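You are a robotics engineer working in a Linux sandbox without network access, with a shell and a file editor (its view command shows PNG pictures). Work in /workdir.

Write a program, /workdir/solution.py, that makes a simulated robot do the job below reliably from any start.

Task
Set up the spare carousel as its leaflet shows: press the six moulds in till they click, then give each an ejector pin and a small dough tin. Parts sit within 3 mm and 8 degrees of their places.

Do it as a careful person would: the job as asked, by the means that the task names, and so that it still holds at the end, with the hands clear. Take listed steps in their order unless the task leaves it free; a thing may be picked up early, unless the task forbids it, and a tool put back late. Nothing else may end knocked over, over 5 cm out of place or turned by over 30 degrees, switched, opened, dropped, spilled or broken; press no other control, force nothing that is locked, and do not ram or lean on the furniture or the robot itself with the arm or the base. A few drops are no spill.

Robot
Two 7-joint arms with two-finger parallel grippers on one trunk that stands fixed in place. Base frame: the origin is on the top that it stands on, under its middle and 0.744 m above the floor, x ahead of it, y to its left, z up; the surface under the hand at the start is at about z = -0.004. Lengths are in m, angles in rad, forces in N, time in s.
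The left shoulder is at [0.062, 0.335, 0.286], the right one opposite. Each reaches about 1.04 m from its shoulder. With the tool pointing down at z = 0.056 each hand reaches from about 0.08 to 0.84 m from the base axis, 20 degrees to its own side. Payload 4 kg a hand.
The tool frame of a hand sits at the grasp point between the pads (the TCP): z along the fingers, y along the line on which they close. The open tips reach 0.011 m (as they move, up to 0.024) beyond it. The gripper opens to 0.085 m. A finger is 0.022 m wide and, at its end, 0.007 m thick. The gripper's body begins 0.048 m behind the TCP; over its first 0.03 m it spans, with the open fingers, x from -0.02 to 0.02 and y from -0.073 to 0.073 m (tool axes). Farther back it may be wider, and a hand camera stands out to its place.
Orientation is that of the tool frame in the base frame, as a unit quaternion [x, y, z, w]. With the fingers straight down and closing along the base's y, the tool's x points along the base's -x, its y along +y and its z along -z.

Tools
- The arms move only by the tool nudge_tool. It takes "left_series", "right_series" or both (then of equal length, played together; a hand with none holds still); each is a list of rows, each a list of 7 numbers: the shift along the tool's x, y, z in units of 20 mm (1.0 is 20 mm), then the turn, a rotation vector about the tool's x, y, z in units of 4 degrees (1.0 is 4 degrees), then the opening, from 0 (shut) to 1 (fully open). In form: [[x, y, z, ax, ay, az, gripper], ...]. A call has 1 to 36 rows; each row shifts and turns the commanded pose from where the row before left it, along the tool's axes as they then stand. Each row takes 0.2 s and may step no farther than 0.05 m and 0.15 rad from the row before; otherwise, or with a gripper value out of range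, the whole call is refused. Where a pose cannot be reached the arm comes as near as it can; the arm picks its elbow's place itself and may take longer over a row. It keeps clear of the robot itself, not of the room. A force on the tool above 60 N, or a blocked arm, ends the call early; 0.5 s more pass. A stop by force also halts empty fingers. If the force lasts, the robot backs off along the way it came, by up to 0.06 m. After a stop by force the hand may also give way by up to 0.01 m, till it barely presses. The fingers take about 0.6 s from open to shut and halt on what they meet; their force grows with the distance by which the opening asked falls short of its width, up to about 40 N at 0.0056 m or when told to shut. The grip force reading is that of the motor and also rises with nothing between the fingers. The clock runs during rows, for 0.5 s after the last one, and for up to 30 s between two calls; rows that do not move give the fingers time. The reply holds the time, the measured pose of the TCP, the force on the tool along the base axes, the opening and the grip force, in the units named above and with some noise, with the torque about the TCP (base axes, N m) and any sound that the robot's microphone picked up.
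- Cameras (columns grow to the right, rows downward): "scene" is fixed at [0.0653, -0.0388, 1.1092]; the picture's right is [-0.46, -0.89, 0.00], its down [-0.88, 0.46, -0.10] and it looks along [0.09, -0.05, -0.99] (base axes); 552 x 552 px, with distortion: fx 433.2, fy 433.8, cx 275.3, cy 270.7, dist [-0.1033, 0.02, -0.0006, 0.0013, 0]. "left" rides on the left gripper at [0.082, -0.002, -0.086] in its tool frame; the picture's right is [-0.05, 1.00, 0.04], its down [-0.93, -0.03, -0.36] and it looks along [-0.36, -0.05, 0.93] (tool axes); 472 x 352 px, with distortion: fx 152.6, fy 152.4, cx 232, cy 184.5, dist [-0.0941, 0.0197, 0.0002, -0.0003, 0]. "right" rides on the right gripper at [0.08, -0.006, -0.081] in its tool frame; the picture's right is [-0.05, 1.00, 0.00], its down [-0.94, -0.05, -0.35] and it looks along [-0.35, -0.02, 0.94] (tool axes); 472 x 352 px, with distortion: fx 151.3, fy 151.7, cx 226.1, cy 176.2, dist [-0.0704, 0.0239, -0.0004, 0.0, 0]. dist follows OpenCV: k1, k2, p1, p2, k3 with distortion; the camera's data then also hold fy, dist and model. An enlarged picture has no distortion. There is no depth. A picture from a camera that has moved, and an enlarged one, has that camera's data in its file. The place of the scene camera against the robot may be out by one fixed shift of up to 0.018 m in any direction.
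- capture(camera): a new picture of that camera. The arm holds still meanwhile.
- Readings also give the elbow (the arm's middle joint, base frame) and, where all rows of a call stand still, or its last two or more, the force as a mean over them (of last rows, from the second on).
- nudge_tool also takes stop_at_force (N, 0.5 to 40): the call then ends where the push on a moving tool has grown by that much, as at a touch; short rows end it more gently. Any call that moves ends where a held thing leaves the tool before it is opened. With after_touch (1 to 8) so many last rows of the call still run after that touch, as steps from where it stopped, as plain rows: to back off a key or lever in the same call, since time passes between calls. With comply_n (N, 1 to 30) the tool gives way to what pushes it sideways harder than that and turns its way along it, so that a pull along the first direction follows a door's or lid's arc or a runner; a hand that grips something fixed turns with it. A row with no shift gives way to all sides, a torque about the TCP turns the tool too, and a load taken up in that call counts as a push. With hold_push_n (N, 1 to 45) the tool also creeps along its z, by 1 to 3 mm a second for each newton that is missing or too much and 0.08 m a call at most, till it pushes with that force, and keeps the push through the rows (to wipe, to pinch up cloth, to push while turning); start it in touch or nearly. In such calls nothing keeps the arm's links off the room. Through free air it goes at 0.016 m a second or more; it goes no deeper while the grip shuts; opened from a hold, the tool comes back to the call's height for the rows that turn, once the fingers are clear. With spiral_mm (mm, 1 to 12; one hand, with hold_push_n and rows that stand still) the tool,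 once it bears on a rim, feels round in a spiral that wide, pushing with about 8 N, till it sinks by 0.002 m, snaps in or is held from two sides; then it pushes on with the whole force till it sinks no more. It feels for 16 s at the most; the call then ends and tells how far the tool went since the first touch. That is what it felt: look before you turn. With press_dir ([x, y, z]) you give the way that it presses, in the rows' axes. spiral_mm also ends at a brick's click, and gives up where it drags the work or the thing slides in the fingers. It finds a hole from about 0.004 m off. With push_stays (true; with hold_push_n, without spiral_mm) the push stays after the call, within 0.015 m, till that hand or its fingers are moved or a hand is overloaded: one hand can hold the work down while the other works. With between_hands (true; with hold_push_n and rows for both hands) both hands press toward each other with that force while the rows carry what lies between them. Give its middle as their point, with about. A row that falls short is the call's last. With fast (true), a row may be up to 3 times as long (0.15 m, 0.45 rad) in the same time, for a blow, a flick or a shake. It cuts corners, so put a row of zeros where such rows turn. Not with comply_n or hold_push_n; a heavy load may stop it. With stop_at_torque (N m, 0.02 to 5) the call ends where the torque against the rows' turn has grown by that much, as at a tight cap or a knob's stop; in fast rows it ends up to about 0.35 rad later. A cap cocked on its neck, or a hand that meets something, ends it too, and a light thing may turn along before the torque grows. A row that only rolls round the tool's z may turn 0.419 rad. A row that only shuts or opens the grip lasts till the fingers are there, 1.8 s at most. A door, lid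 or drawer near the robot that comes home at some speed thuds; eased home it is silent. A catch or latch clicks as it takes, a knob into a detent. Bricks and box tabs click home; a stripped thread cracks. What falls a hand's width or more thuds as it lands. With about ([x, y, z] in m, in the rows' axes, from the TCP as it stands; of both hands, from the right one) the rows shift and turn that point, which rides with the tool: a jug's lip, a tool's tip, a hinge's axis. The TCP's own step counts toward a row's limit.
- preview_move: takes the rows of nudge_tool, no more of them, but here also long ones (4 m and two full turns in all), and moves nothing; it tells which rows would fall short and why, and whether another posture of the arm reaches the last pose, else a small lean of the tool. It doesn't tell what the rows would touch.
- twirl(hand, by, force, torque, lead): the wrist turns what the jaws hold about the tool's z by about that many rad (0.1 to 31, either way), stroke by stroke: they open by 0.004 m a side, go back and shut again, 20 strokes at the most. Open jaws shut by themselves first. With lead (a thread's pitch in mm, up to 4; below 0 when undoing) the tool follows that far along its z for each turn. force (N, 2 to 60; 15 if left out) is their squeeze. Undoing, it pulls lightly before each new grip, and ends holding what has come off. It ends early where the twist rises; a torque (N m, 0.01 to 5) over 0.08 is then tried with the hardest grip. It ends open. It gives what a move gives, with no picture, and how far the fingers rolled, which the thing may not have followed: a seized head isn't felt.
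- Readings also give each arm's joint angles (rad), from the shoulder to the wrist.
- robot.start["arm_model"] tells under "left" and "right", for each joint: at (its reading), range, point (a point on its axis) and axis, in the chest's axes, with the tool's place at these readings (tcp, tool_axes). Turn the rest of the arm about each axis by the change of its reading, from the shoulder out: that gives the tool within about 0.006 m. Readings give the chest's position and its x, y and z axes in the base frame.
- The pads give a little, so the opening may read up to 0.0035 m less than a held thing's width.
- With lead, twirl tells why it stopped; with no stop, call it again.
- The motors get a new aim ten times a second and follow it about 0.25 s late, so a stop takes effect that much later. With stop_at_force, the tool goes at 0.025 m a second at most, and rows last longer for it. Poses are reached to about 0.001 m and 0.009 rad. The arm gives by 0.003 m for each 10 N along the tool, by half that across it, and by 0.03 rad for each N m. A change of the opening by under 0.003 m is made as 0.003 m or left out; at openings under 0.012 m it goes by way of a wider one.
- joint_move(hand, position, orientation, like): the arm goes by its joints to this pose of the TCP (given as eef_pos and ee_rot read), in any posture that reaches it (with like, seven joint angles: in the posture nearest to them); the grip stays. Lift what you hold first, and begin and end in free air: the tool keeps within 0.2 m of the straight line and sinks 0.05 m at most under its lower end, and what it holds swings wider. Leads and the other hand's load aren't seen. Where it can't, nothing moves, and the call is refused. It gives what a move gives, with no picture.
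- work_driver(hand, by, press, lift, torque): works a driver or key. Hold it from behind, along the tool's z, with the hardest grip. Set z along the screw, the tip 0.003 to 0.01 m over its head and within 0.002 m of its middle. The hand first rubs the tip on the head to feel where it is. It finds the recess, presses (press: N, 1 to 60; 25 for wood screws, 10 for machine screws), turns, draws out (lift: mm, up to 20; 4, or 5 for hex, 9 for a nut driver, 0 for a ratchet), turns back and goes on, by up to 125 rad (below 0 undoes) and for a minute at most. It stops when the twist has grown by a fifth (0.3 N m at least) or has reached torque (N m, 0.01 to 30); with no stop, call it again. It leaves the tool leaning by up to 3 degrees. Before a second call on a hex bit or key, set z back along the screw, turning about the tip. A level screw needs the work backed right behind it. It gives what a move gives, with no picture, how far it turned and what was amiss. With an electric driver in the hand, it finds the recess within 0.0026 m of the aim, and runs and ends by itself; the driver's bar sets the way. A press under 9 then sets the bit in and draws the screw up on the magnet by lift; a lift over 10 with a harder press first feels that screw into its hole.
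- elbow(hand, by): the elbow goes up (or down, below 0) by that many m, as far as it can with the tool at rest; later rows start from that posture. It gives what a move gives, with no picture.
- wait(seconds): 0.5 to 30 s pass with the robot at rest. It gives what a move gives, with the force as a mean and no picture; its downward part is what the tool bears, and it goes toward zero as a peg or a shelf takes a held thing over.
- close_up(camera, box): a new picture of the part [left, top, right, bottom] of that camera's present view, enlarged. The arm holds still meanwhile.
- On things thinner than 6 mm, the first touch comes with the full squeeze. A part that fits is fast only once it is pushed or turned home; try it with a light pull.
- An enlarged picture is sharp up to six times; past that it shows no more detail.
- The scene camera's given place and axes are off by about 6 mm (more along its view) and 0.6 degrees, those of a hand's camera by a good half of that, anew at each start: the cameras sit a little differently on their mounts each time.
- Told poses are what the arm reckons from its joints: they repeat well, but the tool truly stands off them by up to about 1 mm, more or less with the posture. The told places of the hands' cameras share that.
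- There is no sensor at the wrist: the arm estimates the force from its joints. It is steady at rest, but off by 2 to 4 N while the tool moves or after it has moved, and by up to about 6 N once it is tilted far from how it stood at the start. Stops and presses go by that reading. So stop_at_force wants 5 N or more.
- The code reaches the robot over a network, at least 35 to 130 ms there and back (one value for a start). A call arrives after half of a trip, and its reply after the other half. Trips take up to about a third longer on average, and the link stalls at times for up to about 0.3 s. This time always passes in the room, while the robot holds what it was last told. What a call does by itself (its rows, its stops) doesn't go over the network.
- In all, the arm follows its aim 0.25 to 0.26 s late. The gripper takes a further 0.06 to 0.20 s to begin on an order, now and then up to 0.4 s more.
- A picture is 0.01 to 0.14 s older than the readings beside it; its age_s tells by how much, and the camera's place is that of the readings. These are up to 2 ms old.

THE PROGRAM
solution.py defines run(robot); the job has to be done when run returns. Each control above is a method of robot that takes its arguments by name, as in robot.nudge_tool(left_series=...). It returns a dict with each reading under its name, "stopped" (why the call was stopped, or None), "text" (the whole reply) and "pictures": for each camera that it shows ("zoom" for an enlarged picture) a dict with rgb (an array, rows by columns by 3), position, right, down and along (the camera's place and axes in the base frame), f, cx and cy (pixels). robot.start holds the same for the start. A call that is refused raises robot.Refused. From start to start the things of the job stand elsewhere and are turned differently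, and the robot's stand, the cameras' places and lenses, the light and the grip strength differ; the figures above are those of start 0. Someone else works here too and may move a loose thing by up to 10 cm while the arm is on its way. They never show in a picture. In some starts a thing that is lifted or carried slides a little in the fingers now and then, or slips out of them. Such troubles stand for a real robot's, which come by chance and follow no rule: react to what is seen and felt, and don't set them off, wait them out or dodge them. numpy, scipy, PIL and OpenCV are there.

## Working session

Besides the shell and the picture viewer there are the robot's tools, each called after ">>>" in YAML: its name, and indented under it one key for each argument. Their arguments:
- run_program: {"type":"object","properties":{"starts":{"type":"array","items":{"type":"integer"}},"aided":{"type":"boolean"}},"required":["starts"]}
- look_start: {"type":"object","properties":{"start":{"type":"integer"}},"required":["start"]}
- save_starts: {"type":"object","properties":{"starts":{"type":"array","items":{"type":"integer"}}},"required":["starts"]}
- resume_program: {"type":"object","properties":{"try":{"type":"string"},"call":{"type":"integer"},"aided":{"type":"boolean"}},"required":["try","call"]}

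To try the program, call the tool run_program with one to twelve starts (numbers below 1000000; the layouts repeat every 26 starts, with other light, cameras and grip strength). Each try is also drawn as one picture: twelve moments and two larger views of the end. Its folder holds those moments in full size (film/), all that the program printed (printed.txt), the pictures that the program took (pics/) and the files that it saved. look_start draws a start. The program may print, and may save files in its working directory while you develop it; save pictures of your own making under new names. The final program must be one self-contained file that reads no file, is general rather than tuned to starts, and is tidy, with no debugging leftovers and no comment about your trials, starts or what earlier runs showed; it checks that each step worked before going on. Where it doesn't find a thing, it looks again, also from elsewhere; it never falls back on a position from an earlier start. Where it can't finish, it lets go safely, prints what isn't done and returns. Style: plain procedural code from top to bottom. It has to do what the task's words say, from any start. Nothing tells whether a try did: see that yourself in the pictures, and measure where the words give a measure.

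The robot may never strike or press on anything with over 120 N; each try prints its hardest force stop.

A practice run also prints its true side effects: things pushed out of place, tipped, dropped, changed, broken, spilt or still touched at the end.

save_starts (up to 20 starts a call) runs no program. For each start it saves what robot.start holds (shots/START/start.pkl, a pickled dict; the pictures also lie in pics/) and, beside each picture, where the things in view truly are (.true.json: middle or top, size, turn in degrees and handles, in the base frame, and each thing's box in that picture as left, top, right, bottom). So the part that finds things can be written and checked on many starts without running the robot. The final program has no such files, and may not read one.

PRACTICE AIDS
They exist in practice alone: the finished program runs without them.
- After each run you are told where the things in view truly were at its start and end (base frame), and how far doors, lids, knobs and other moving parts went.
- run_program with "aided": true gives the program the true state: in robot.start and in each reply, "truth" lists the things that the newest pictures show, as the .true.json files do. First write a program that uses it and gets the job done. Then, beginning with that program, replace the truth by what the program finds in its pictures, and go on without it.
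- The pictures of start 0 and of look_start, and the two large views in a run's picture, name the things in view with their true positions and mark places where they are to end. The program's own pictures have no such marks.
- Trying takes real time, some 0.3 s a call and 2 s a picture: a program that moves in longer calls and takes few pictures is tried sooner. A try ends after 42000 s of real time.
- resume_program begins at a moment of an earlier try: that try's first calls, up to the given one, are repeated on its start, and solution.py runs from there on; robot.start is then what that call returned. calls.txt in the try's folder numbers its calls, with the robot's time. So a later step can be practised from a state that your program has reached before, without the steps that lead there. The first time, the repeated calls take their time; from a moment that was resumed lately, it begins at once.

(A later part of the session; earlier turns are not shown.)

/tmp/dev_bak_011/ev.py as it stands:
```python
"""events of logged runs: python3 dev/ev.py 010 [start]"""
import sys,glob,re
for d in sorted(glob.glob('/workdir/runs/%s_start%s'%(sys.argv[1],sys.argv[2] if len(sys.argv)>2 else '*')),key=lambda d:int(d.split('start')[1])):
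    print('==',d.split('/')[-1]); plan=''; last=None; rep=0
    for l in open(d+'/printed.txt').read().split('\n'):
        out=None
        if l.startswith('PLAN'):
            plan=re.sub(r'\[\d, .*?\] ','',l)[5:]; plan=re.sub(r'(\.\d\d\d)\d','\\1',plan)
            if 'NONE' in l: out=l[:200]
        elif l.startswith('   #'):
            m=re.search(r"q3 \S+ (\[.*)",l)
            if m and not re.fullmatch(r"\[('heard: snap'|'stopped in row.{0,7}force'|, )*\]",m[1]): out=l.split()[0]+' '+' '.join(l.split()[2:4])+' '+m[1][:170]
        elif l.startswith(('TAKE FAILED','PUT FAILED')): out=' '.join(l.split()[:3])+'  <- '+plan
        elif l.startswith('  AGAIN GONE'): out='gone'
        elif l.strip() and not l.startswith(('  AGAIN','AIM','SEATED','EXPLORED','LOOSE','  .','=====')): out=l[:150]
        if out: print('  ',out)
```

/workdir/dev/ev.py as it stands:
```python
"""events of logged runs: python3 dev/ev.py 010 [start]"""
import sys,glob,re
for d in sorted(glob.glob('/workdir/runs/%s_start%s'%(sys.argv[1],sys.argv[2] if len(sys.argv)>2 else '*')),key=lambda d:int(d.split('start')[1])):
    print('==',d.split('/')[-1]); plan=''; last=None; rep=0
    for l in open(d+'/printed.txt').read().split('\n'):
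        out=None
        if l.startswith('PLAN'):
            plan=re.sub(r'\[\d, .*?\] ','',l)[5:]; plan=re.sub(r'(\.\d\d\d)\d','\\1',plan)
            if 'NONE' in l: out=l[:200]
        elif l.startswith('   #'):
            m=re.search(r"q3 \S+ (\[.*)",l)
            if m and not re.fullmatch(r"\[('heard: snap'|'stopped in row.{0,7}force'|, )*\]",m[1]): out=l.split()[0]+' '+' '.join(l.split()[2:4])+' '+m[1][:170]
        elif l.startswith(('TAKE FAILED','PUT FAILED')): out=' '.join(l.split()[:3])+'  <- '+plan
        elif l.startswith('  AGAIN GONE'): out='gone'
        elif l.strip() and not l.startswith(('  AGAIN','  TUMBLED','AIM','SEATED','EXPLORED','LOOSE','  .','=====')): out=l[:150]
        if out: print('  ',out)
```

>>> run_program:
  starts: [1,3,12,20,10,13]
  aided: true

```text
start 1: the program ran to its end; ended at 785 s after 524 calls; force stops 0; side effects: none; picture: runs/012_start1/film.png
truly, at the start (base frame, m): steel ejector pin middle [0.181, 0.031, 0.015], turned -91.0 degrees; small dough tin middle [0.295, -0.384, 0.008], turned -163.0 degrees; steel ejector pin middle [0.38, 0.242, 0.015], turned -105.0 degrees; small dough tin middle [0.328, -0.45, 0.008], turned 6.0 degrees; steel ejector pin middle [0.451, 0.018, 0.015], turned -75.0 degrees; small dough tin middle [0.363, -0.348, 0.008], turned 5.0 degrees; steel ejector pin middle [0.165, -0.24, 0.015], turned 77.0 degrees; small dough tin middle [0.423, -0.429, 0.008], turned 53.0 degrees; steel ejector pin middle [0.259, -0.2, 0.015], turned -122.0 degrees; small dough tin middle [0.461, -0.311, 0.008], turned -118.0 degrees; steel ejector pin middle [0.106, 0.197, 0.015], turned 79.0 degrees; small dough tin middle [0.505, -0.398, 0.008], turned -75.0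 degrees; small nylon mould middle [0.116, -0.036, 0.013], turned -157.0 degrees; small nylon mould middle [0.129, 0.088, 0.013], turned -66.0 degrees; small nylon mould middle [0.206, -0.035, 0.013], turned -142.0 degrees; small nylon mould middle [0.217, 0.267, 0.013], turned 30.0 degrees
truly, at the end (base frame, m): small dough tin middle [0.366, -0.17, 0.067], turned -157.0 degrees; steel ejector pin middle [0.435, -0.119, 0.039], turned -133.0 degrees; small dough tin middle [0.425, -0.035, 0.067], turned 66.0 degrees; small dough tin middle [0.278, -0.049, 0.067], turned 36.0 degrees; small dough tin middle [0.286, -0.136, 0.067], turned 114.0 degrees; small dough tin middle [0.435, -0.119, 0.067], turned -105.0 degrees; steel ejector pin middle [0.287, -0.135, 0.039], turned 129.0 degrees; small dough tin middle [0.346, 0.001, 0.067], turned -15.0 degrees; small nylon mould middle [0.426, -0.034, 0.052], turned -130.0 degrees; small nylon mould middle [0.347, 0.001, 0.052], turned -33.0 degrees; small nylon mould middle [0.435, -0.119, 0.052], turned -149.0 degrees; small nylon mould middle [0.278, -0.05, 0.052], turned -4.0 degrees; small nylon mould middle [0.365, -0.17, 0.052], turned 160.0 degrees; small nylon mould middle [0.287, -0.135, 0.052], turned -157.0 degrees; push bar middle [0.133, 0.592, 0.016], turned -82.0 degrees; bar rest middle [0.133, 0.592, 0.003], turned -82.0 degrees
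17 774 r nudge n10 d[-0.4 -0.6 18.3] g50.2 {'stop_at_force': 5} -> [0.3462 0.0014 0.0911] F[-1.0, 0.0, -1.7] op 53.6/19 q3 -0.01 
   #518 775 r nudge n2 d[0. 0. 0.] g61.2  -> [0.3462 0.0015 0.091 ] F[-0.3, -1.8, -0.5] op 61.6/0 q3 -0.00 
   #519 776 r nudge n3 d[ -0.3   0.  -43. ] g61.2  -> [0.3456 0.0012 0.134 ] F[1.2, -0.1, -0.4] op 61.6/0 q3 -0.01 
   #520 777 r nudge n3 d[-11.7   1.  -56.9] g61.2  -> [ 0.3396 -0.0083  0.1915] F[0.9, 0.8, -3.0] op 61.6/0 q3 -0.01 
   #521 look
SEATED tin [-0.05  0.25  0.  ] 0.76
   #522 780 r jm [ 0.4528 -0.3013  0.2563] q [ 0.07  0.25 -0.01  1.73  0.    1.15  0.01] -> [ 0.453  -0.3012  0.2564] F[1.5, 1.0, -0.8] op 61.6/0 q3 -0.00 
   #523 783 r jm [ 0.3278 -0.5579  0.3163] q [-0.71  0.11 -0.    1.71  0.    1.32  0.  ] -> [ 0.3274 -0.5586  0.3166] F[-0.2, 1.2, -1.4] op 61.6/0 q3 0.11 
   #524 785 r jm [ 0.0863 -0.6289  0.37  ] q [-1.48 -0.03 -0.    1.69 -0.    1.48 -0.  ] -> [ 0.0862 -0.6285  0.3701] F[-0.8, -0.8, -1.3] op 61.6/0 q3 0.08 
END #524
=========================================================================================================================================================================================================================================================================================================================================================================================================================================================================================================================================================================================================================================================================================================================================================================================================================================================================================================================================================================================================================================================================================================================================================================================================================================================================================================================================================================================================================================================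===================================================================================================

start 3: the program ran to its end; ended at 781 s after 459 calls; force stops 0; side effects: none; picture: runs/012_start3/film.png
truly, at the start (base frame, m): steel ejector pin middle [0.079, -0.593, 0.018], turned -45.0 degrees; small dough tin middle [0.25, -0.851, 0.011], turned -152.0 degrees; steel ejector pin middle [0.543, -0.546, 0.018], turned 131.0 degrees; small dough tin middle [0.219, -0.942, 0.011], turned -99.0 degrees; steel ejector pin middle [0.163, -0.637, 0.018], turned 167.0 degrees; small dough tin middle [0.362, -0.908, 0.011], turned 37.0 degrees; steel ejector pin middle [0.146, -0.405, 0.018], turned 76.0 degrees; small dough tin middle [0.305, -0.954, 0.011], turned 176.0 degrees; steel ejector pin middle [0.17, -0.698, 0.018], turned -24.0 degrees; small dough tin middle [0.45, -0.934, 0.011], turned 70.0 degrees; steel ejector pin middle [0.547, -0.691, 0.018], turned -77.0 degrees; small dough tin middle [0.367, -1.028, 0.011], turned -50.0 degrees; small nylon mould middle [0.245, -0.416, 0.016], turned -77.0 degrees; small nylon mould middle [0.249, -0.311, 0.016], turned 97.0 degrees; small nylon mould middle [0.382, -0.414, 0.016], turned -84.0 degrees; small nylon mould middle [0.357, -0.315, 0.016], turned -99.0 degrees
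truly, at the end (base frame, m): steel ejector pin middle [0.188, -0.687, 0.018], turned 66.0 degrees; small dough tin middle [0.316, -0.624, 0.073], turned -142.0 degrees; steel ejector pin middle [0.409, -0.751, 0.044], turned -125.0 degrees; small dough tin middle [0.388, -0.571, 0.073], turned -65.0 degrees; steel ejector pin middle [0.481, -0.697, 0.044], turned -171.0 degrees; small dough tin middle [0.325, -0.714, 0.073], turned 42.0 degrees; steel ejector pin middle [0.326, -0.714, 0.044], turned 29.0 degrees; small dough tin middle [0.481, -0.696, 0.073], turned -124.0 degrees; steel ejector pin middle [0.316, -0.625, 0.044], turned 4.0 degrees; small dough tin middle [0.408, -0.75, 0.073], turned 80.0 degrees; steel ejector pin middle [0.389, -0.572, 0.044], turned 73.0 degrees; small dough tin middle [0.367, -1.028, 0.011], turned -50.0 degrees; small nylon mould middle [0.389, -0.571, 0.057], turned -95.0 degrees; small nylon mould middle [0.481, -0.697, 0.057], turned 49.0 degrees; small nylon mould middle [0.471, -0.608, 0.057], turned -105.0 degrees; small nylon mould middle [0.326, -0.714, 0.057], turned -151.0 degrees
1 r nudge n4 d[51.3  0.2 11.4] g52.9  -> [ 0.4062 -0.7473  0.1307] F[1.3, -0.1, -0.6] op 54.9/16 q3 0.01 
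   #453 772 r nudge n2 d[-2.5  0.4 15.5] g52.9  -> [ 0.4064 -0.748   0.1147] F[1.4, 0.8, 0.3] op 54.9/17 q3 0.01 
   #454 774 r nudge n9 d[-3.3  0.  16.6] g52.9 {'stop_at_force': 5} -> [ 0.4069 -0.7486  0.0985] F[0.8, 2.1, -0.5] op 54.9/17 q3 0.01 
   #455 775 r nudge n2 d[0. 0. 0.] g63.9  -> [ 0.4068 -0.7486  0.0985] F[1.2, 1.1, -0.2] op 63.9/0 q3 0.01 
   #456 777 r nudge n3 d[  8.8   0.1 -42.1] g63.9  -> [ 0.4067 -0.7484  0.1419] F[0.6, 0.9, -0.9] op 63.9/0 q3 0.01 
   #457 778 r nudge n4 d[-21.7  -0.  -56.2] g63.9  -> [ 0.3852 -0.7229  0.1918] F[1.3, 1.1, -0.5] op 63.9/0 q3 0.02 
   #458 look
SEATED tin [-0.15 -0.3   0.  ] 0.75
   #459 781 r jm [ 0.0863 -0.6289  0.37  ] q [-1.48 -0.03 -0.    1.69 -0.    1.48 -0.  ] -> [ 0.0864 -0.6285  0.3705] F[2.2, 1.1, 1.0] op 63.9/0 q3 0.12 
Not done: 1 of the six seats lack their pin.
Not done: 1 of the six seats lack their tin.
END #459
============================================================================================================================================================================================================================================================================================================================================================================================================================================================================================================================================================================================================================================================================================================================================================================================================================================================================================================================================================================================================================================================================================================================================================================================================================================================================================================================================================================================================================================================================================================================================================

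start 12: the program ran to its end; ended at 809 s after 514 calls; force stops 0; side effects: none; picture: runs/012_start12/film.png
truly, at the start (base frame, m): steel ejector pin middle [0.155, -0.154, 0.014], turned -94.0 degrees; small dough tin middle [0.112, -0.5, 0.009], turned -90.0 degrees; steel ejector pin middle [0.153, -0.247, 0.014], turned 16.0 degrees; small dough tin middle [0.108, -0.57, 0.009], turned -177.0 degrees; steel ejector pin middle [0.091, -0.103, 0.014], turned 175.0 degrees; small dough tin middle [0.203, -0.511, 0.009], turned 136.0 degrees; steel ejector pin middle [0.162, -0.198, 0.014], turned 51.0 degrees; small dough tin middle [0.154, -0.613, 0.009], turned 107.0 degrees; steel ejector pin middle [0.386, -0.174, 0.014], turned -165.0 degrees; small dough tin middle [0.259, -0.547, 0.009], turned 148.0 degrees; steel ejector pin middle [0.501, 0.047, 0.014], turned 66.0 degrees; small dough tin middle [0.241, -0.632, 0.009], turned -99.0 degrees; small nylon mould middle [0.222, -0.025, 0.012], turned -94.0 degrees; small nylon mould middle [0.37, 0.082, 0.012], turned -94.0 degrees; small nylon mould middle [0.302, 0.03, 0.012], turned -20.0 degrees; small nylon mould middle [0.141, 0.098, 0.012], turned 132.0 degrees
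truly, at the end (base frame, m): small dough tin middle [0.112, -0.5, 0.009], turned -90.0 degrees; small dough tin middle [0.226, -0.311, 0.062], turned -154.0 degrees; small dough tin middle [0.303, -0.198, 0.062], turned -153.0 degrees; small dough tin middle [0.361, -0.322, 0.064], turned -162.0 degrees; small dough tin middle [0.368, -0.244, 0.063], turned -28.0 degrees; small nylon mould middle [0.225, -0.311, 0.048], turned -98.0 degrees; small nylon mould middle [0.369, -0.243, 0.048], turned -114.0 degrees; small nylon mould middle [0.303, -0.198, 0.048], turned -64.0 degrees; small nylon mould middle [0.362, -0.322, 0.049], turned -133.0 degrees; small nylon mould middle [0.652, 0.11, 0.012], turned -67.0 degrees; steel nozzle middle [0.261, 0.585, 0.026], turned -85.0 degrees; steel nozzle middle [0.323, 0.59, 0.026], turned -85.0 degrees; nozzle rack middle [0.323, 0.59, 0.013], turned -85.0 degrees; steel nozzle middle [0.386, 0.596, 0.026], turned -85.0 degrees; dark baking tray middle [0.178, -0.554, 0.002], turned -106.0 degrees; push bar middle [0.276, 0.396, 0.016], turned -84.0 degrees
18 q3 -0.01 
   #508 800 r nudge n7 d[ 5.5  0.8 12.7] g46.2 {'stop_at_force': 5} -> [ 0.231  -0.3087  0.0887] F[0.6, -0.3, -0.2] op 48.9/18 q3 -0.01 
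   #509 801 r nudge n2 d[0. 0. 0.] g57.2  -> [ 0.2309 -0.3087  0.0887] F[0.8, -0.7, -0.1] op 57.7/0 q3 -0.01 
   #510 802 r nudge n3 d[-16.   -0.1 -39.9] g57.2  -> [ 0.2315 -0.3087  0.1327] F[-0.1, -0.4, 0.4] op 57.7/0 q3 -0.01 
   #511 803 r nudge n3 d[  5.   -0.8 -56.3] g57.2  -> [ 0.2553 -0.2995  0.1827] F[1.1, -1.3, -1.9] op 57.7/0 q3 -0.02 
   #512 look
SEATED tin [1.   0.25 0.  ] 0.79
   #513 806 r jm [ 0.27   -0.4932  0.2655] q [-0.64  0.1  -0.01  1.92  0.03  1.32  0.05] -> [ 0.27   -0.493   0.2659] F[0.3, 0.8, -0.4] op 57.7/0 q3 0.04 
   #514 809 r jm [ 0.0863 -0.6289  0.37  ] q [-1.48 -0.03 -0.    1.69 -0.    1.48 -0.  ] -> [ 0.0864 -0.6292  0.3699] F[0.6, 0.0, 0.8] op 57.7/0 q3 0.07 
Not done: 1 of the six seats lack their mould.
Not done: 1 of the six seats lack their pin.
Not done: 1 of the six seats lack their tin.
END #514
============================================================================================================================================================================================================================================================================================================================================================================================================================================================================================================================================================================================================================================================================================================================================================================================================================================================================================================================================================================================================================================================================================================================================================================================================================================================================================================================================================================================================================================================================================================================================================

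start 20: the program ran to its end; ended at 924 s after 548 calls; force stops 0; side effects: none; picture: runs/012_start20/film.png
truly, at the start (base frame, m): steel ejector pin middle [0.091, -0.058, 0.016], turned 122.0 degrees; small dough tin middle [0.24, -0.266, 0.008], turned 48.0 degrees; steel ejector pin middle [0.129, 0.162, 0.016], turned -173.0 degrees; small dough tin middle [0.25, -0.368, 0.008], turned -159.0 degrees; steel ejector pin middle [0.172, -0.11, 0.016], turned -21.0 degrees; small dough tin middle [0.334, -0.282, 0.008], turned -146.0 degrees; steel ejector pin middle [0.581, 0.233, 0.016], turned -173.0 degrees; small dough tin middle [0.317, -0.353, 0.008], turned 6.0 degrees; steel ejector pin middle [0.224, 0.082, 0.016], turned -19.0 degrees; small dough tin middle [0.401, -0.268, 0.008], turned 53.0 degrees; steel ejector pin middle [0.082, 0.146, 0.016], turned 74.0 degrees; small dough tin middle [0.427, -0.333, 0.008], turned 31.0 degrees; small nylon mould middle [0.138, 0.077, 0.014], turned -57.0 degrees; small nylon mould middle [0.298, 0.31, 0.014], turned 179.0 degrees; small nylon mould middle [0.34, 0.191, 0.014], turned -143.0 degrees; small nylon mould middle [0.374, 0.294, 0.014], turned -109.0 degrees
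truly, at the end (base frame, m): small dough tin middle [0.397, -0.111, 0.071], turned 68.0 degrees; steel ejector pin middle [0.344, 0.036, 0.041], turned -159.0 degrees; small dough tin middle [0.311, -0.142, 0.071], turned -87.0 degrees; small dough tin middle [0.413, -0.022, 0.071], turned -56.0 degrees; steel ejector pin middle [0.646, 0.122, 0.016], turned -112.0 degrees; small dough tin middle [0.317, -0.353, 0.008], turned 6.0 degrees; steel ejector pin middle [0.311, -0.142, 0.041], turned -8.0 degrees; small dough tin middle [0.344, 0.037, 0.071], turned 63.0 degrees; steel ejector pin middle [0.414, -0.023, 0.041], turned 95.0 degrees; small dough tin middle [0.258, 0.006, 0.071], turned 36.0 degrees; small nylon mould middle [0.242, -0.084, 0.054], turned -56.0 degrees; small nylon mould middle [0.413, -0.022, 0.054], turned 140.0 degrees; small nylon mould middle [0.312, -0.143, 0.054], turned -173.0 degrees; small nylon mould middle [0.397, -0.112, 0.054], turned -149.0 degrees; small nylon mould middle [0.344, 0.036, 0.054], turned -146.0 degrees; small nylon mould middle [0.258, 0.006, 0.054], turned 122.0 degrees
1374  0.0976] F[0.1, 0.8, 2.7] op 55.2/20 q3 -0.01 
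   #542 913 l nudge n2 d[0. 0. 0.] g64.5  -> [ 0.3087 -0.1375  0.0966] F[-0.2, 0.4, -0.2] op 64.5/0 q3 -0.01 
   #543 914 l nudge n3 d[ 11.7   0.6 -41.4] g64.5  -> [ 0.3088 -0.1364  0.1393] F[-0.6, -1.2, 0.0] op 64.5/0 q3 -0.02 
   #544 916 l nudge n4 d[-23.5   0.5 -58.7] g64.5  -> [ 0.289  -0.1026  0.1894] F[-0.1, -1.0, -0.1] op 64.5/0 q3 -0.02 
   #545 look
SEATED tin [-0.25  0.1   0.  ] 0.71
   #546 919 l jm [0.4878 0.2322 0.2506] q [ 0.22  0.24 -0.01  1.79  0.    0.92 -0.03] -> [0.488  0.2326 0.2505] F[-0.6, -1.3, 0.9] op 64.5/0 q3 0.02 
   #547 922 l jm [0.3634 0.5509 0.3113] q [-0.63  0.1  -0.01  1.74  0.    1.2  -0.01] -> [0.3633 0.5512 0.3111] F[-0.2, -0.9, -1.8] op 64.5/0 q3 0.00 
   #548 924 l jm [0.0863 0.6289 0.37  ] q [-1.48 -0.03 -0.    1.69 -0.    1.48  0.  ] -> [0.0864 0.6291 0.3701] F[0.9, 0.3, -1.0] op 64.5/0 q3 0.10 
Not done: 1 of the six seats lack their pin.
Not done: 1 of the six seats lack their tin.
END #548
=============================================================================================================================================================================================================================================================================================================================================================================================================================================================================================================================================================================================================================================================================================================================================================================================================================================================================================================================================================================================================================================================================================================================================================================================================================================================================================================================================================================================================================================================================================================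===============================================

start 10: the program ran to its end; ended at 1134 s after 621 calls; force stops 0; side effects: none; picture: runs/012_start10/film.png
truly, at the start (base frame, m): steel ejector pin middle [0.125, -0.11, 0.015], turned -86.0 degrees; small dough tin middle [0.181, -0.391, 0.008], turned 29.0 degrees; steel ejector pin middle [0.209, 0.012, 0.015], turned -82.0 degrees; small dough tin middle [0.2, -0.475, 0.008], turned 68.0 degrees; steel ejector pin middle [0.155, -0.248, 0.015], turned -136.0 degrees; small dough tin middle [0.28, -0.363, 0.008], turned 100.0 degrees; steel ejector pin middle [0.446, 0.188, 0.015], turned -10.0 degrees; small dough tin middle [0.284, -0.465, 0.008], turned 146.0 degrees; steel ejector pin middle [0.164, -0.172, 0.015], turned -69.0 degrees; small dough tin middle [0.386, -0.34, 0.008], turned 12.0 degrees; steel ejector pin middle [0.472, 0.131, 0.015], turned -84.0 degrees; small dough tin middle [0.406, -0.417, 0.008], turned 95.0 degrees; small nylon mould middle [0.192, 0.125, 0.013], turned 159.0 degrees; small nylon mould middle [0.066, 0.138, 0.013], turned -6.0 degrees; small nylon mould middle [0.297, 0.038, 0.013], turned -99.0 degrees; small nylon mould middle [0.297, 0.169, 0.013], turned -18.0 degrees
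truly, at the end (base frame, m): small dough tin middle [0.181, -0.391, 0.008], turned 29.0 degrees; small dough tin middle [0.237, -0.173, 0.069], turned 160.0 degrees; steel ejector pin middle [0.277, -0.191, 0.052], turned 168.0 degrees; small dough tin middle [0.247, -0.26, 0.069], turned -160.0 degrees; steel ejector pin middle [0.307, -0.119, 0.04], turned -83.0 degrees; small dough tin middle [0.307, -0.12, 0.069], turned -154.0 degrees; small dough tin middle [0.399, -0.24, 0.069], turned -47.0 degrees; steel ejector pin middle [0.248, -0.26, 0.04], turned 149.0 degrees; small dough tin middle [0.328, -0.294, 0.069], turned 124.0 degrees; small nylon mould middle [0.388, -0.153, 0.053], turned 160.0 degrees; small nylon mould middle [0.399, -0.241, 0.053], turned -6.0 degrees; small nylon mould middle [0.329, -0.294, 0.053], turned -53.0 degrees; small nylon mould middle [0.248, -0.26, 0.053], turned -52.0 degrees; small nylon mould middle [0.307, -0.119, 0.053], turned -81.0 degrees; small nylon mould middle [0.237, -0.173, 0.053], turned 165.0 degrees; steel nozzle middle [0.121, 0.615, 0.023], turned -80.0 degrees
0.2586  0.1102] F[-0.8, 0.0, -0.1] op 53.0/18 q3 -0.01 
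   #615 1124 r nudge n9 d[ 3.7  0.3 16.3] g51.5 {'stop_at_force': 5} -> [ 0.2511 -0.2585  0.0936] F[1.0, 0.5, 1.9] op 53.0/17 q3 -0.01 
   #616 1126 r nudge n2 d[0. 0. 0.] g62.5  -> [ 0.251  -0.2585  0.0936] F[-0.2, 0.2, 0.7] op 62.8/0 q3 -0.01 
   #617 1127 r nudge n3 d[ -8.8  -0.  -42.1] g62.5  -> [ 0.2517 -0.2588  0.1369] F[-0.4, 0.4, 0.9] op 62.8/0 q3 -0.01 
   #618 1128 r nudge n3 d[ -2.9  -0.1 -56.3] g62.5  -> [ 0.2595 -0.2555  0.1921] F[-1.3, -0.1, 0.4] op 62.8/0 q3 -0.02 
   #619 look
SEATED tin [0.25 0.1  0.  ] 0.80
   #620 1131 r jm [ 0.2892 -0.4756  0.2739] q [-0.57  0.04 -0.01  1.94  0.    1.27 -0.01] -> [ 0.2893 -0.4759  0.2741] F[0.6, -0.6, 0.3] op 62.8/0 q3 0.08 
   #621 1134 r jm [ 0.0863 -0.6289  0.37  ] q [-1.48 -0.03 -0.    1.69 -0.    1.48 -0.  ] -> [ 0.086  -0.6292  0.3697] F[-1.4, -0.7, 0.3] op 62.8/0 q3 0.14 
Not done: 1 of the six seats lack their pin.
Not done: 1 of the six seats lack their tin.
END #621
=================================================================================================================================================================================================================================================================================================================================================================================================================================================================================================================================================================================================================================================================================================================================================================================================================================================================================================================================================================================================================================================================================================================================================================================================================================================================================================================================================================================================================================================================================================================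===========================================

start 13: the program ran to its end; ended at 843 s after 547 calls; force stops 0; side effects: none; picture: runs/012_start13/film.png
truly, at the start (base frame, m): steel ejector pin middle [0.048, -0.16, 0.013], turned 37.0 degrees; small dough tin middle [0.123, -0.483, 0.007], turned 165.0 degrees; steel ejector pin middle [0.423, -0.156, 0.013], turned -79.0 degrees; small dough tin middle [0.095, -0.543, 0.007], turned 163.0 degrees; steel ejector pin middle [0.442, -0.096, 0.013], turned -137.0 degrees; small dough tin middle [0.206, -0.512, 0.007], turned 93.0 degrees; steel ejector pin middle [0.2, -0.144, 0.013], turned 111.0 degrees; small dough tin middle [0.178, -0.608, 0.007], turned -126.0 degrees; steel ejector pin middle [0.491, -0.058, 0.013], turned -31.0 degrees; small dough tin middle [0.278, -0.534, 0.007], turned 45.0 degrees; steel ejector pin middle [0.16, 0.023, 0.013], turned 27.0 degrees; small dough tin middle [0.254, -0.603, 0.007], turned -32.0 degrees; small nylon mould middle [0.34, 0.05, 0.011], turned -83.0 degrees; small nylon mould middle [0.26, 0.069, 0.011], turned -94.0 degrees; small nylon mould middle [0.32, -0.023, 0.011], turned -117.0 degrees; small nylon mould middle [0.414, 0.016, 0.011], turned -146.0 degrees
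truly, at the end (base frame, m): steel ejector pin middle [0.084, -0.183, 0.002], turned 49.0 degrees; small dough tin middle [0.123, -0.483, 0.007], turned 165.0 degrees; small dough tin middle [0.263, -0.357, 0.064], turned -128.0 degrees; small dough tin middle [0.214, -0.22, 0.064], turned -177.0 degrees; small dough tin middle [0.294, -0.191, 0.064], turned -47.0 degrees; small dough tin middle [0.342, -0.328, 0.064], turned 85.0 degrees; small dough tin middle [0.358, -0.245, 0.064], turned 47.0 degrees; small nylon mould middle [0.294, -0.191, 0.049], turned -89.0 degrees; small nylon mould middle [0.358, -0.245, 0.049], turned -106.0 degrees; small nylon mould middle [0.215, -0.219, 0.049], turned -107.0 degrees; small nylon mould middle [0.264, -0.356, 0.049], turned -174.0 degrees; small nylon mould middle [0.343, -0.328, 0.049], turned -108.0 degrees; small nylon mould middle [0.2, -0.302, 0.049], turned -34.0 degrees; steel nozzle middle [0.313, 0.593, 0.023], turned -107.0 degrees; steel nozzle middle [0.373, 0.575, 0.023], turned -107.0 degrees; push bar middle [0.292, 0.452, 0.014], turned -50.0 degrees
5] F[0.5, -0.9, 0.6] op 52.3/18 q3 -0.01 
   #541 832 r nudge n2 d[0. 0. 0.] g60.0  -> [ 0.2171 -0.216   0.0895] F[0.4, -0.9, 0.6] op 60.1/0 q3 -0.01 
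   #542 833 r nudge n3 d[ -9.    0.3 -42. ] g60.0  -> [ 0.2174 -0.2157  0.1324] F[0.3, -0.5, -1.6] op 60.1/0 q3 -0.02 
   #543 834 r nudge n3 d[ -2.8   1.  -56.5] g60.0  -> [ 0.225  -0.2104  0.188 ] F[0.6, 1.2, -1.6] op 60.1/0 q3 -0.03 
   #544 look
SEATED tin [0.2  0.15 0.  ] 0.82
   #545 837 r jm [ 0.3086 -0.3504  0.2412] q [-0.09  0.05 -0.02  2.05  0.01  1.18  0.04] -> [ 0.3089 -0.3505  0.2413] F[-0.5, -0.4, -0.7] op 60.1/0 q3 0.12 
   #546 840 r jm [ 0.2601 -0.5287  0.3029] q [-0.79  0.01 -0.01  1.87  0.    1.33  0.02] -> [ 0.2599 -0.5294  0.3032] F[0.6, 0.4, -0.8] op 60.1/0 q3 0.46 
   #547 843 r jm [ 0.0863 -0.6289  0.37  ] q [-1.48 -0.03 -0.    1.69 -0.    1.48 -0.  ] -> [ 0.0863 -0.6291  0.37  ] F[1.1, 0.6, 0.0] op 60.1/0 q3 0.29 
Not done: 1 of the six seats lack their pin.
Not done: 1 of the six seats lack their tin.
END #547
============================================================================================================================================================================================================================================================================================================================================================================================================================================================================================================================================================================================================================================================================================================================================================================================================================================================================================================================================================================================================================================================================================================================================================================================================================================================================================================================================================================================================================================================================================================================================================
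```

```bash
cd /workdir; sed -i "s/'  AGAIN','  TUMBLED','AIM'/'  AGAIN','AIM'/" dev/ev.py; python3 dev/ev.py 012
```

```text
== 012_start1
   END #524
== 012_start3
   #271 r jm ['heard: thud', 'stopped (right hand): the held thing left the tool; the commanded pose is now the measured one']
   TRAVEL FAILED #271 right [ 0.4364 -0.5873  0.1539]
   PUT FAILED #271  <- #260 pin right [ 0.079 -0.592  0.038]  seat 0 tilt -0 lean -0 cost 0.18 0.4s
   SEARCH #271 pin [ 0.1706 -0.636   0.1596]
     TUMBLED 17.2s 0.50 [ 188. -688.    4.] [-0.2   0.07  0.98] 0.50 [ 188. -688.    4.] [-0.2   0.07  0.98] 0.49 [ 188. -688.    0.] [ 0.03 -0.07  1.  ]
   FOUND #278 pin 546,-689(0.64) 543,-544(0.76) 146,-403(0.57)
   PLAN #335 pin [1, 2, 2, 2, 2, 2] NONE mould  | pin  | tin 366,-1024(0.49) 362,-905(0.53) 305,-950(0.54) 449,-930(0.55) 249,-850(0.57) 219,-940(0.70) 0.0s
   SEARCH #335 pin [ 0.1706 -0.636   0.1596]
     TUMBLED 30.5s 0.49 [ 188. -687.   -3.] [-0.01  0.15  0.99] 0.49 [ 187. -687.   -3.] [-0.16  0.14  0.98] 0.48 [ 188. -687.   -0.] [-0.06 -0.18  0.98]
   FOUND #343 pin 
   PLAN #343 pin [1, 2, 2, 2, 2, 2] NONE mould  | pin  | tin 366,-1024(0.49) 362,-905(0.53) 305,-950(0.54) 449,-930(0.55) 249,-850(0.57) 219,-940(0.70) 0.0s
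   SEARCH #343 pin [ 0.3985 -0.6604  0.0471]
     TUMBLED 27.9s 0.47 [ 399. -659.   59.] [ 0.08 -0.01  1.  ] 0.47 [ 399. -659.   59.] [ 0.08 -0.02  1.  ] 0.46 [ 399. -659.   59.] [ 0.07 -0.07  1.  ]
   FOUND #349 pin 
   PLAN #349 pin [1, 2, 2, 2, 2, 2] NONE mould  | pin  | tin 366,-1024(0.49) 362,-905(0.53) 305,-950(0.54) 449,-930(0.55) 249,-850(0.57) 219,-940(0.70) 0.0s
   STAGE FAILED pin
   gone
   TAKE FAILED #356  <- #349 tin right [ 0.249 -0.850  0.020]  seat 1 tilt -0 lean -0 cost 0.00 0.9s
   SEARCH #356 tin [ 0.2503 -0.8518  0.1363]
   FOUND #363 tin 366,-1024(0.49) 449,-930(0.55) 219,-940(0.65) 361,-907(0.72) 304,-952(0.72) 290,-883(0.73)
   Not done: 1 of the six seats lack their pin.
   Not done: 1 of the six seats lack their tin.
   END #459
== 012_start10
   TRAVEL FAILED #337 right [0.4737 0.1185 0.1499]
   #412 l jm ['stopped (left hand): the held thing left the tool; the commanded pose is now the measured one']
   TRAVEL FAILED #412 left [ 0.3755 -0.1319  0.148 ]
   PUT FAILED #412  <- #401 pin left [ 0.154 -0.247  0.034]  seat 0 tilt -12 lean -12 cost 0.76 0.4s
   SEARCH #412 pin [ 0.2724 -0.2011  0.1458]
     TUMBLED 31.5s 0.48 [ 318. -205.   56.] [-0.17 -0.03  0.98] 0.48 [ 318. -205.   56.] [-0.21 -0.04  0.98] 0.48 [ 318. -205.   56.] [-0.2  -0.04  0.98]
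   FOUND #419 pin 
   PLAN #419 pin [1, 2, 2, 2, 2, 2] NONE mould  | pin  | tin 385,-340(0.65) 405,-416(0.74) 284,-465(0.73) 181,-392(0.56) 200,-475(0.71) 280,-361(0.50) 0.0s
   SEARCH #419 pin [ 0.2724 -0.2011  0.1458]
     TUMBLED 30.0s 0.48 [ 318. -205.   54.] [-0.05  0.09  0.99] 0.48 [ 318. -205.   54.] [-0.04  0.09  1.  ] 0.48 [ 317. -205.   55.] [-0.07  0.08  0.99]
   FOUND #425 pin 
   PLAN #425 pin [1, 2, 2, 2, 2, 2] NONE mould  | pin  | tin 385,-340(0.65) 405,-416(0.74) 284,-465(0.73) 181,-392(0.56) 200,-475(0.71) 280,-362(0.51) 0.0s
   SEARCH #425 pin [ 0.3179 -0.2069  0.0431]
     TUMBLED 32.7s 0.48 [ 318. -207.   51.] [ 0.03 -0.16  0.99] 0.46 [ 318. -207.   51.] [ 0.01 -0.08  1.  ] 0.46 [ 318. -207.   51.] [ 0.01 -0.08  1.  ]
   FOUND #431 pin 
   PLAN #431 pin [1, 2, 2, 2, 2, 2] NONE mould  | pin  | tin 385,-340(0.65) 405,-416(0.74) 284,-465(0.73) 181,-392(0.56) 200,-475(0.71) 279,-362(0.45) 0.0s
   STAGE FAILED pin
   PUT FAILED #508  <- #476 tin right [ 0.386 -0.341  0.017]  seat 5 tilt -0 lean -0 cost 0.13 1.5s
   REST #508 [0.1382 0.0926 0.0281] tilt -0 axis [ 0. -0.  1.]
   SEARCH #514 tin [0.1387 0.0929 0.1303]
   FOUND #521 tin 181,-392(0.56) 200,-475(0.71) 279,-362(0.45) 146,64(0.70)
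   #531 r nudge ['stopped in row 2 (right hand): the held thing left the tool; the commanded pose is now the measured one']
   TAKE FAILED #531  <- #521 tin right [0.146 0.064 0.017]  seat 5 tilt -0 lean -0 cost 0.00 0.7s
   SEARCH #531 tin [0.1484 0.0668 0.0572]
   FOUND #538 tin 181,-392(0.56) 200,-475(0.71) 279,-362(0.45) 147,64(0.62)
   #548 r nudge ['stopped in row 2 (right hand): the held thing left the tool; the commanded pose is now the measured one']
   TAKE FAILED #550  <- #538 tin right [0.147  0.064  0.017]  seat 5 tilt -0 lean -0 cost 0.00 0.7s
   SEARCH #550 tin [0.1487 0.0661 0.1301]
   FOUND #557 tin 181,-392(0.56) 200,-475(0.71) 279,-362(0.45) 146,63(0.63)
   #569 r jm ['stopped (right hand): the held thing left the tool; the commanded pose is now the measured one']
   TRAVEL FAILED #569 right [ 0.359  -0.2479  0.1259]
   PUT FAILED #569  <- #557 tin right [0.146 0.063 0.017]  seat 5 tilt -0 lean -0 cost 0.00 0.7s
   SEARCH #569 tin [ 0.3995 -0.2358  0.156 ]
   FOUND #576 tin 181,-392(0.56) 200,-475(0.71) 279,-362(0.50) 399,-240(0.73)
   Not done: 1 of the six seats lack their pin.
   Not done: 1 of the six seats lack their tin.
   END #621
== 012_start12
   gone
   TAKE FAILED #179  <- #172 mould left [0.579 0.058 0.028]  seat 4 tilt -12 lean -12 cost 0.33 0.9s
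   SEARCH #179 mould [0.5771 0.0563 0.1241]
     TUMBLED 20.0s 0.33 [734.  50. -25.] [ 0.92 -0.08  0.38] 0.33 [732.  27. -25.] [ 0.92 -0.08  0.38] 0.32 [736.  70. -24.] [ 0.92 -0.08  0.38] 0.28 [73
   FOUND #187 mould 223,-26(0.44) 302,29(0.47) 141,96(0.49) 653,109(0.59)
   #290 l nudge ['stopped in row 11 (left hand): the held thing left the tool; the commanded pose is now the measured one']
   RIM PRESS #292 False
   A mould was pressed down with full force, but no click was heard.
   PLAN #292 mould [1, 1, 1, 1, 0, 1] NONE mould 653,109(0.59) | pin 91,-104(0.65) 156,-155(0.60) 154,-248(0.47) 162,-199(0.51) 386,-175(0.61) 501,46(0.57) | tin 258,-547(0.70) 241,-632(0.62) 203,-512(0.
   SEARCH #292 mould [0.5771 0.0563 0.1241]
   FOUND #301 mould 653,109(0.58)
   PLAN #301 mould [1, 1, 1, 1, 0, 1] NONE mould 653,109(0.58) | pin 91,-104(0.65) 156,-155(0.60) 154,-248(0.47) 162,-199(0.51) 386,-175(0.61) 501,46(0.57) | tin 258,-547(0.70) 241,-632(0.62) 203,-512(0.
   SEARCH #301 mould [ 0.2975 -0.2773  0.0396]
   FOUND #307 mould 653,109(0.58)
   PLAN #307 mould [1, 1, 1, 1, 0, 1] NONE mould 653,109(0.58) | pin 91,-104(0.65) 501,46(0.57) 157,-154(0.46) 163,-197(0.48) 154,-247(0.50) 386,-175(0.69) | tin 258,-547(0.70) 241,-632(0.62) 203,-512(0.
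   STAGE FAILED mould
   Not done: 1 of the six seats lack their mould.
   Not done: 1 of the six seats lack their pin.
   Not done: 1 of the six seats lack their tin.
   END #514
== 012_start13
   gone
   TAKE FAILED #343  <- #334 pin left [ 0.047 -0.160  0.031]  seat 0 tilt -0 lean -0 cost 0.39 1.8s
   SEARCH #343 pin [ 0.0475 -0.1595  0.1402]
   FOUND #352 pin 159,22(0.82) 708,-360(0.48) 491,-59(0.59) 199,-144(0.58)
   gone
   TAKE FAILED #379  <- #372 pin left [ 0.491  -0.059  0.031]  seat 5 tilt 12 lean 12 cost 0.66 1.0s
   SEARCH #379 pin [ 0.4881 -0.0588  0.1405]
   FOUND #386 pin 708,-360(0.48) 199,-144(0.58) 491,-58(0.77)
   PLAN #424 pin [2, 2, 2, 1, 2, 2] NONE mould  | pin 708,-360(0.48) | tin 277,-534(0.68) 205,-512(0.54) 253,-603(0.66) 178,-608(0.71) 120,-485(0.58) 94,-544(0.69) 0.8s
   SEARCH #424 pin [ 0.4881 -0.0588  0.1405]
   FOUND #431 pin 708,-360(0.48)
   PLAN #431 pin [2, 2, 2, 1, 2, 2] NONE mould  | pin 708,-360(0.48) | tin 277,-534(0.68) 205,-512(0.54) 253,-603(0.66) 178,-608(0.71) 120,-485(0.58) 94,-544(0.69) 1.2s
   SEARCH #431 pin [ 0.2788 -0.2737  0.0396]
   FOUND #437 pin 708,-360(0.48)
   PLAN #437 pin [2, 2, 2, 1, 2, 2] NONE mould  | pin 708,-360(0.48) | tin 277,-534(0.68) 205,-512(0.54) 253,-603(0.66) 178,-608(0.71) 120,-485(0.58) 94,-544(0.69) 1.0s
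   STAGE FAILED pin
   Not done: 1 of the six seats lack their pin.
   Not done: 1 of the six seats lack their tin.
   END #547
== 012_start20
   gone
   TAKE FAILED #289  <- #284 pin left [0.447 0.551 0.036]  seat 2 tilt -0 lean -0 cost 0.11 1.8s
   SEARCH #289 pin [0.4474 0.5512 0.1532]
   FOUND #296 pin 80,144(0.53) 128,159(0.62) 89,-58(0.68) 580,232(0.52) 171,-109(0.57) 450,546(0.57)
   gone
   TAKE FAILED #300  <- #296 pin left [0.450 0.546  0.036]  seat 3 tilt -0 lean -0 cost 0.12 1.7s
   SEARCH #300 pin [0.4493 0.5457 0.1525]
   FOUND #307 pin 80,144(0.53) 128,159(0.62) 89,-58(0.68) 580,232(0.52) 171,-109(0.57)
   gone
   TAKE FAILED #334  <- #327 pin left [0.580 0.232 0.036]  seat 2 tilt -0 lean -0 cost 0.11 1.4s
   SEARCH #334 pin [0.5795 0.2321 0.1542]
     TUMBLED 26.4s 0.37 [443. 371.   7.] [ 0.48 -0.28  0.83] 0.37 [443. 371.   7.] [ 0.49 -0.3   0.82] 0.37 [443. 371.   7.] [ 0.49 -0.33  0.81] 0.37 [44
   FOUND #341 pin 80,144(0.53) 128,159(0.62) 89,-58(0.68) 623,154(0.32 ax[ 0.47 -0.84  0.27])
   #351 l nudge ['stopped in row 6 (left hand): the held thing left the tool; the commanded pose is now the measured one']
   TAKE FAILED #351  <- #341 pin left [0.623 0.154 0.009] [ 0.47 -0.84  0.27] seat None tilt -16 lean -90 cost 12.39 1.8s
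   SEARCH #351 pin [0.6184 0.161  0.0987]
     TUMBLED 21.1s 0.49 [644. 121.   0.] [0.04 0.02 1.  ] 0.49 [644. 121.   0.] [0.05 0.02 1.  ] 0.49 [644. 121.   0.] [0.05 0.02 1.  ] 0.49 [644. 121.  
   FOUND #361 pin 80,144(0.53) 128,159(0.62) 89,-58(0.68) 644,121(0.45 ax[-0.  0. -1.])
   PLAN #425 pin [2, 2, 2, 1, 2, 2] NONE mould  | pin 644,121(0.45 ax[-0.  0. -1.]) | tin 333,-281(0.66) 426,-332(0.63) 401,-267(0.70) 240,-266(0.64) 317,-352(0.69) 250,-368(0.61) 1.4s
   SEARCH #425 pin [0.6184 0.161  0.0987]
   FOUND #439 pin 644,121(0.45 ax[-0.  0. -1.])
   PLAN #439 pin [2, 2, 2, 1, 2, 2] NONE mould  | pin 644,121(0.45 ax[-0.  0. -1.]) | tin 333,-281(0.66) 426,-332(0.63) 401,-267(0.70) 240,-266(0.64) 317,-352(0.69) 250,-368(0.61) 2.0s
   SEARCH #439 pin [ 0.3276 -0.0532  0.0447]
   FOUND #445 pin 644,121(0.45 ax[-0.  0. -1.])
   PLAN #445 pin [2, 2, 2, 1, 2, 2] NONE mould  | pin 644,121(0.45 ax[-0.  0. -1.]) | tin 333,-281(0.66) 426,-332(0.63) 401,-267(0.70) 240,-266(0.64) 317,-352(0.69) 250,-368(0.61) 1.5s
   STAGE FAILED pin
   Not done: 1 of the six seats lack their pin.
   Not done: 1 of the six seats lack their tin.
   END #548
```

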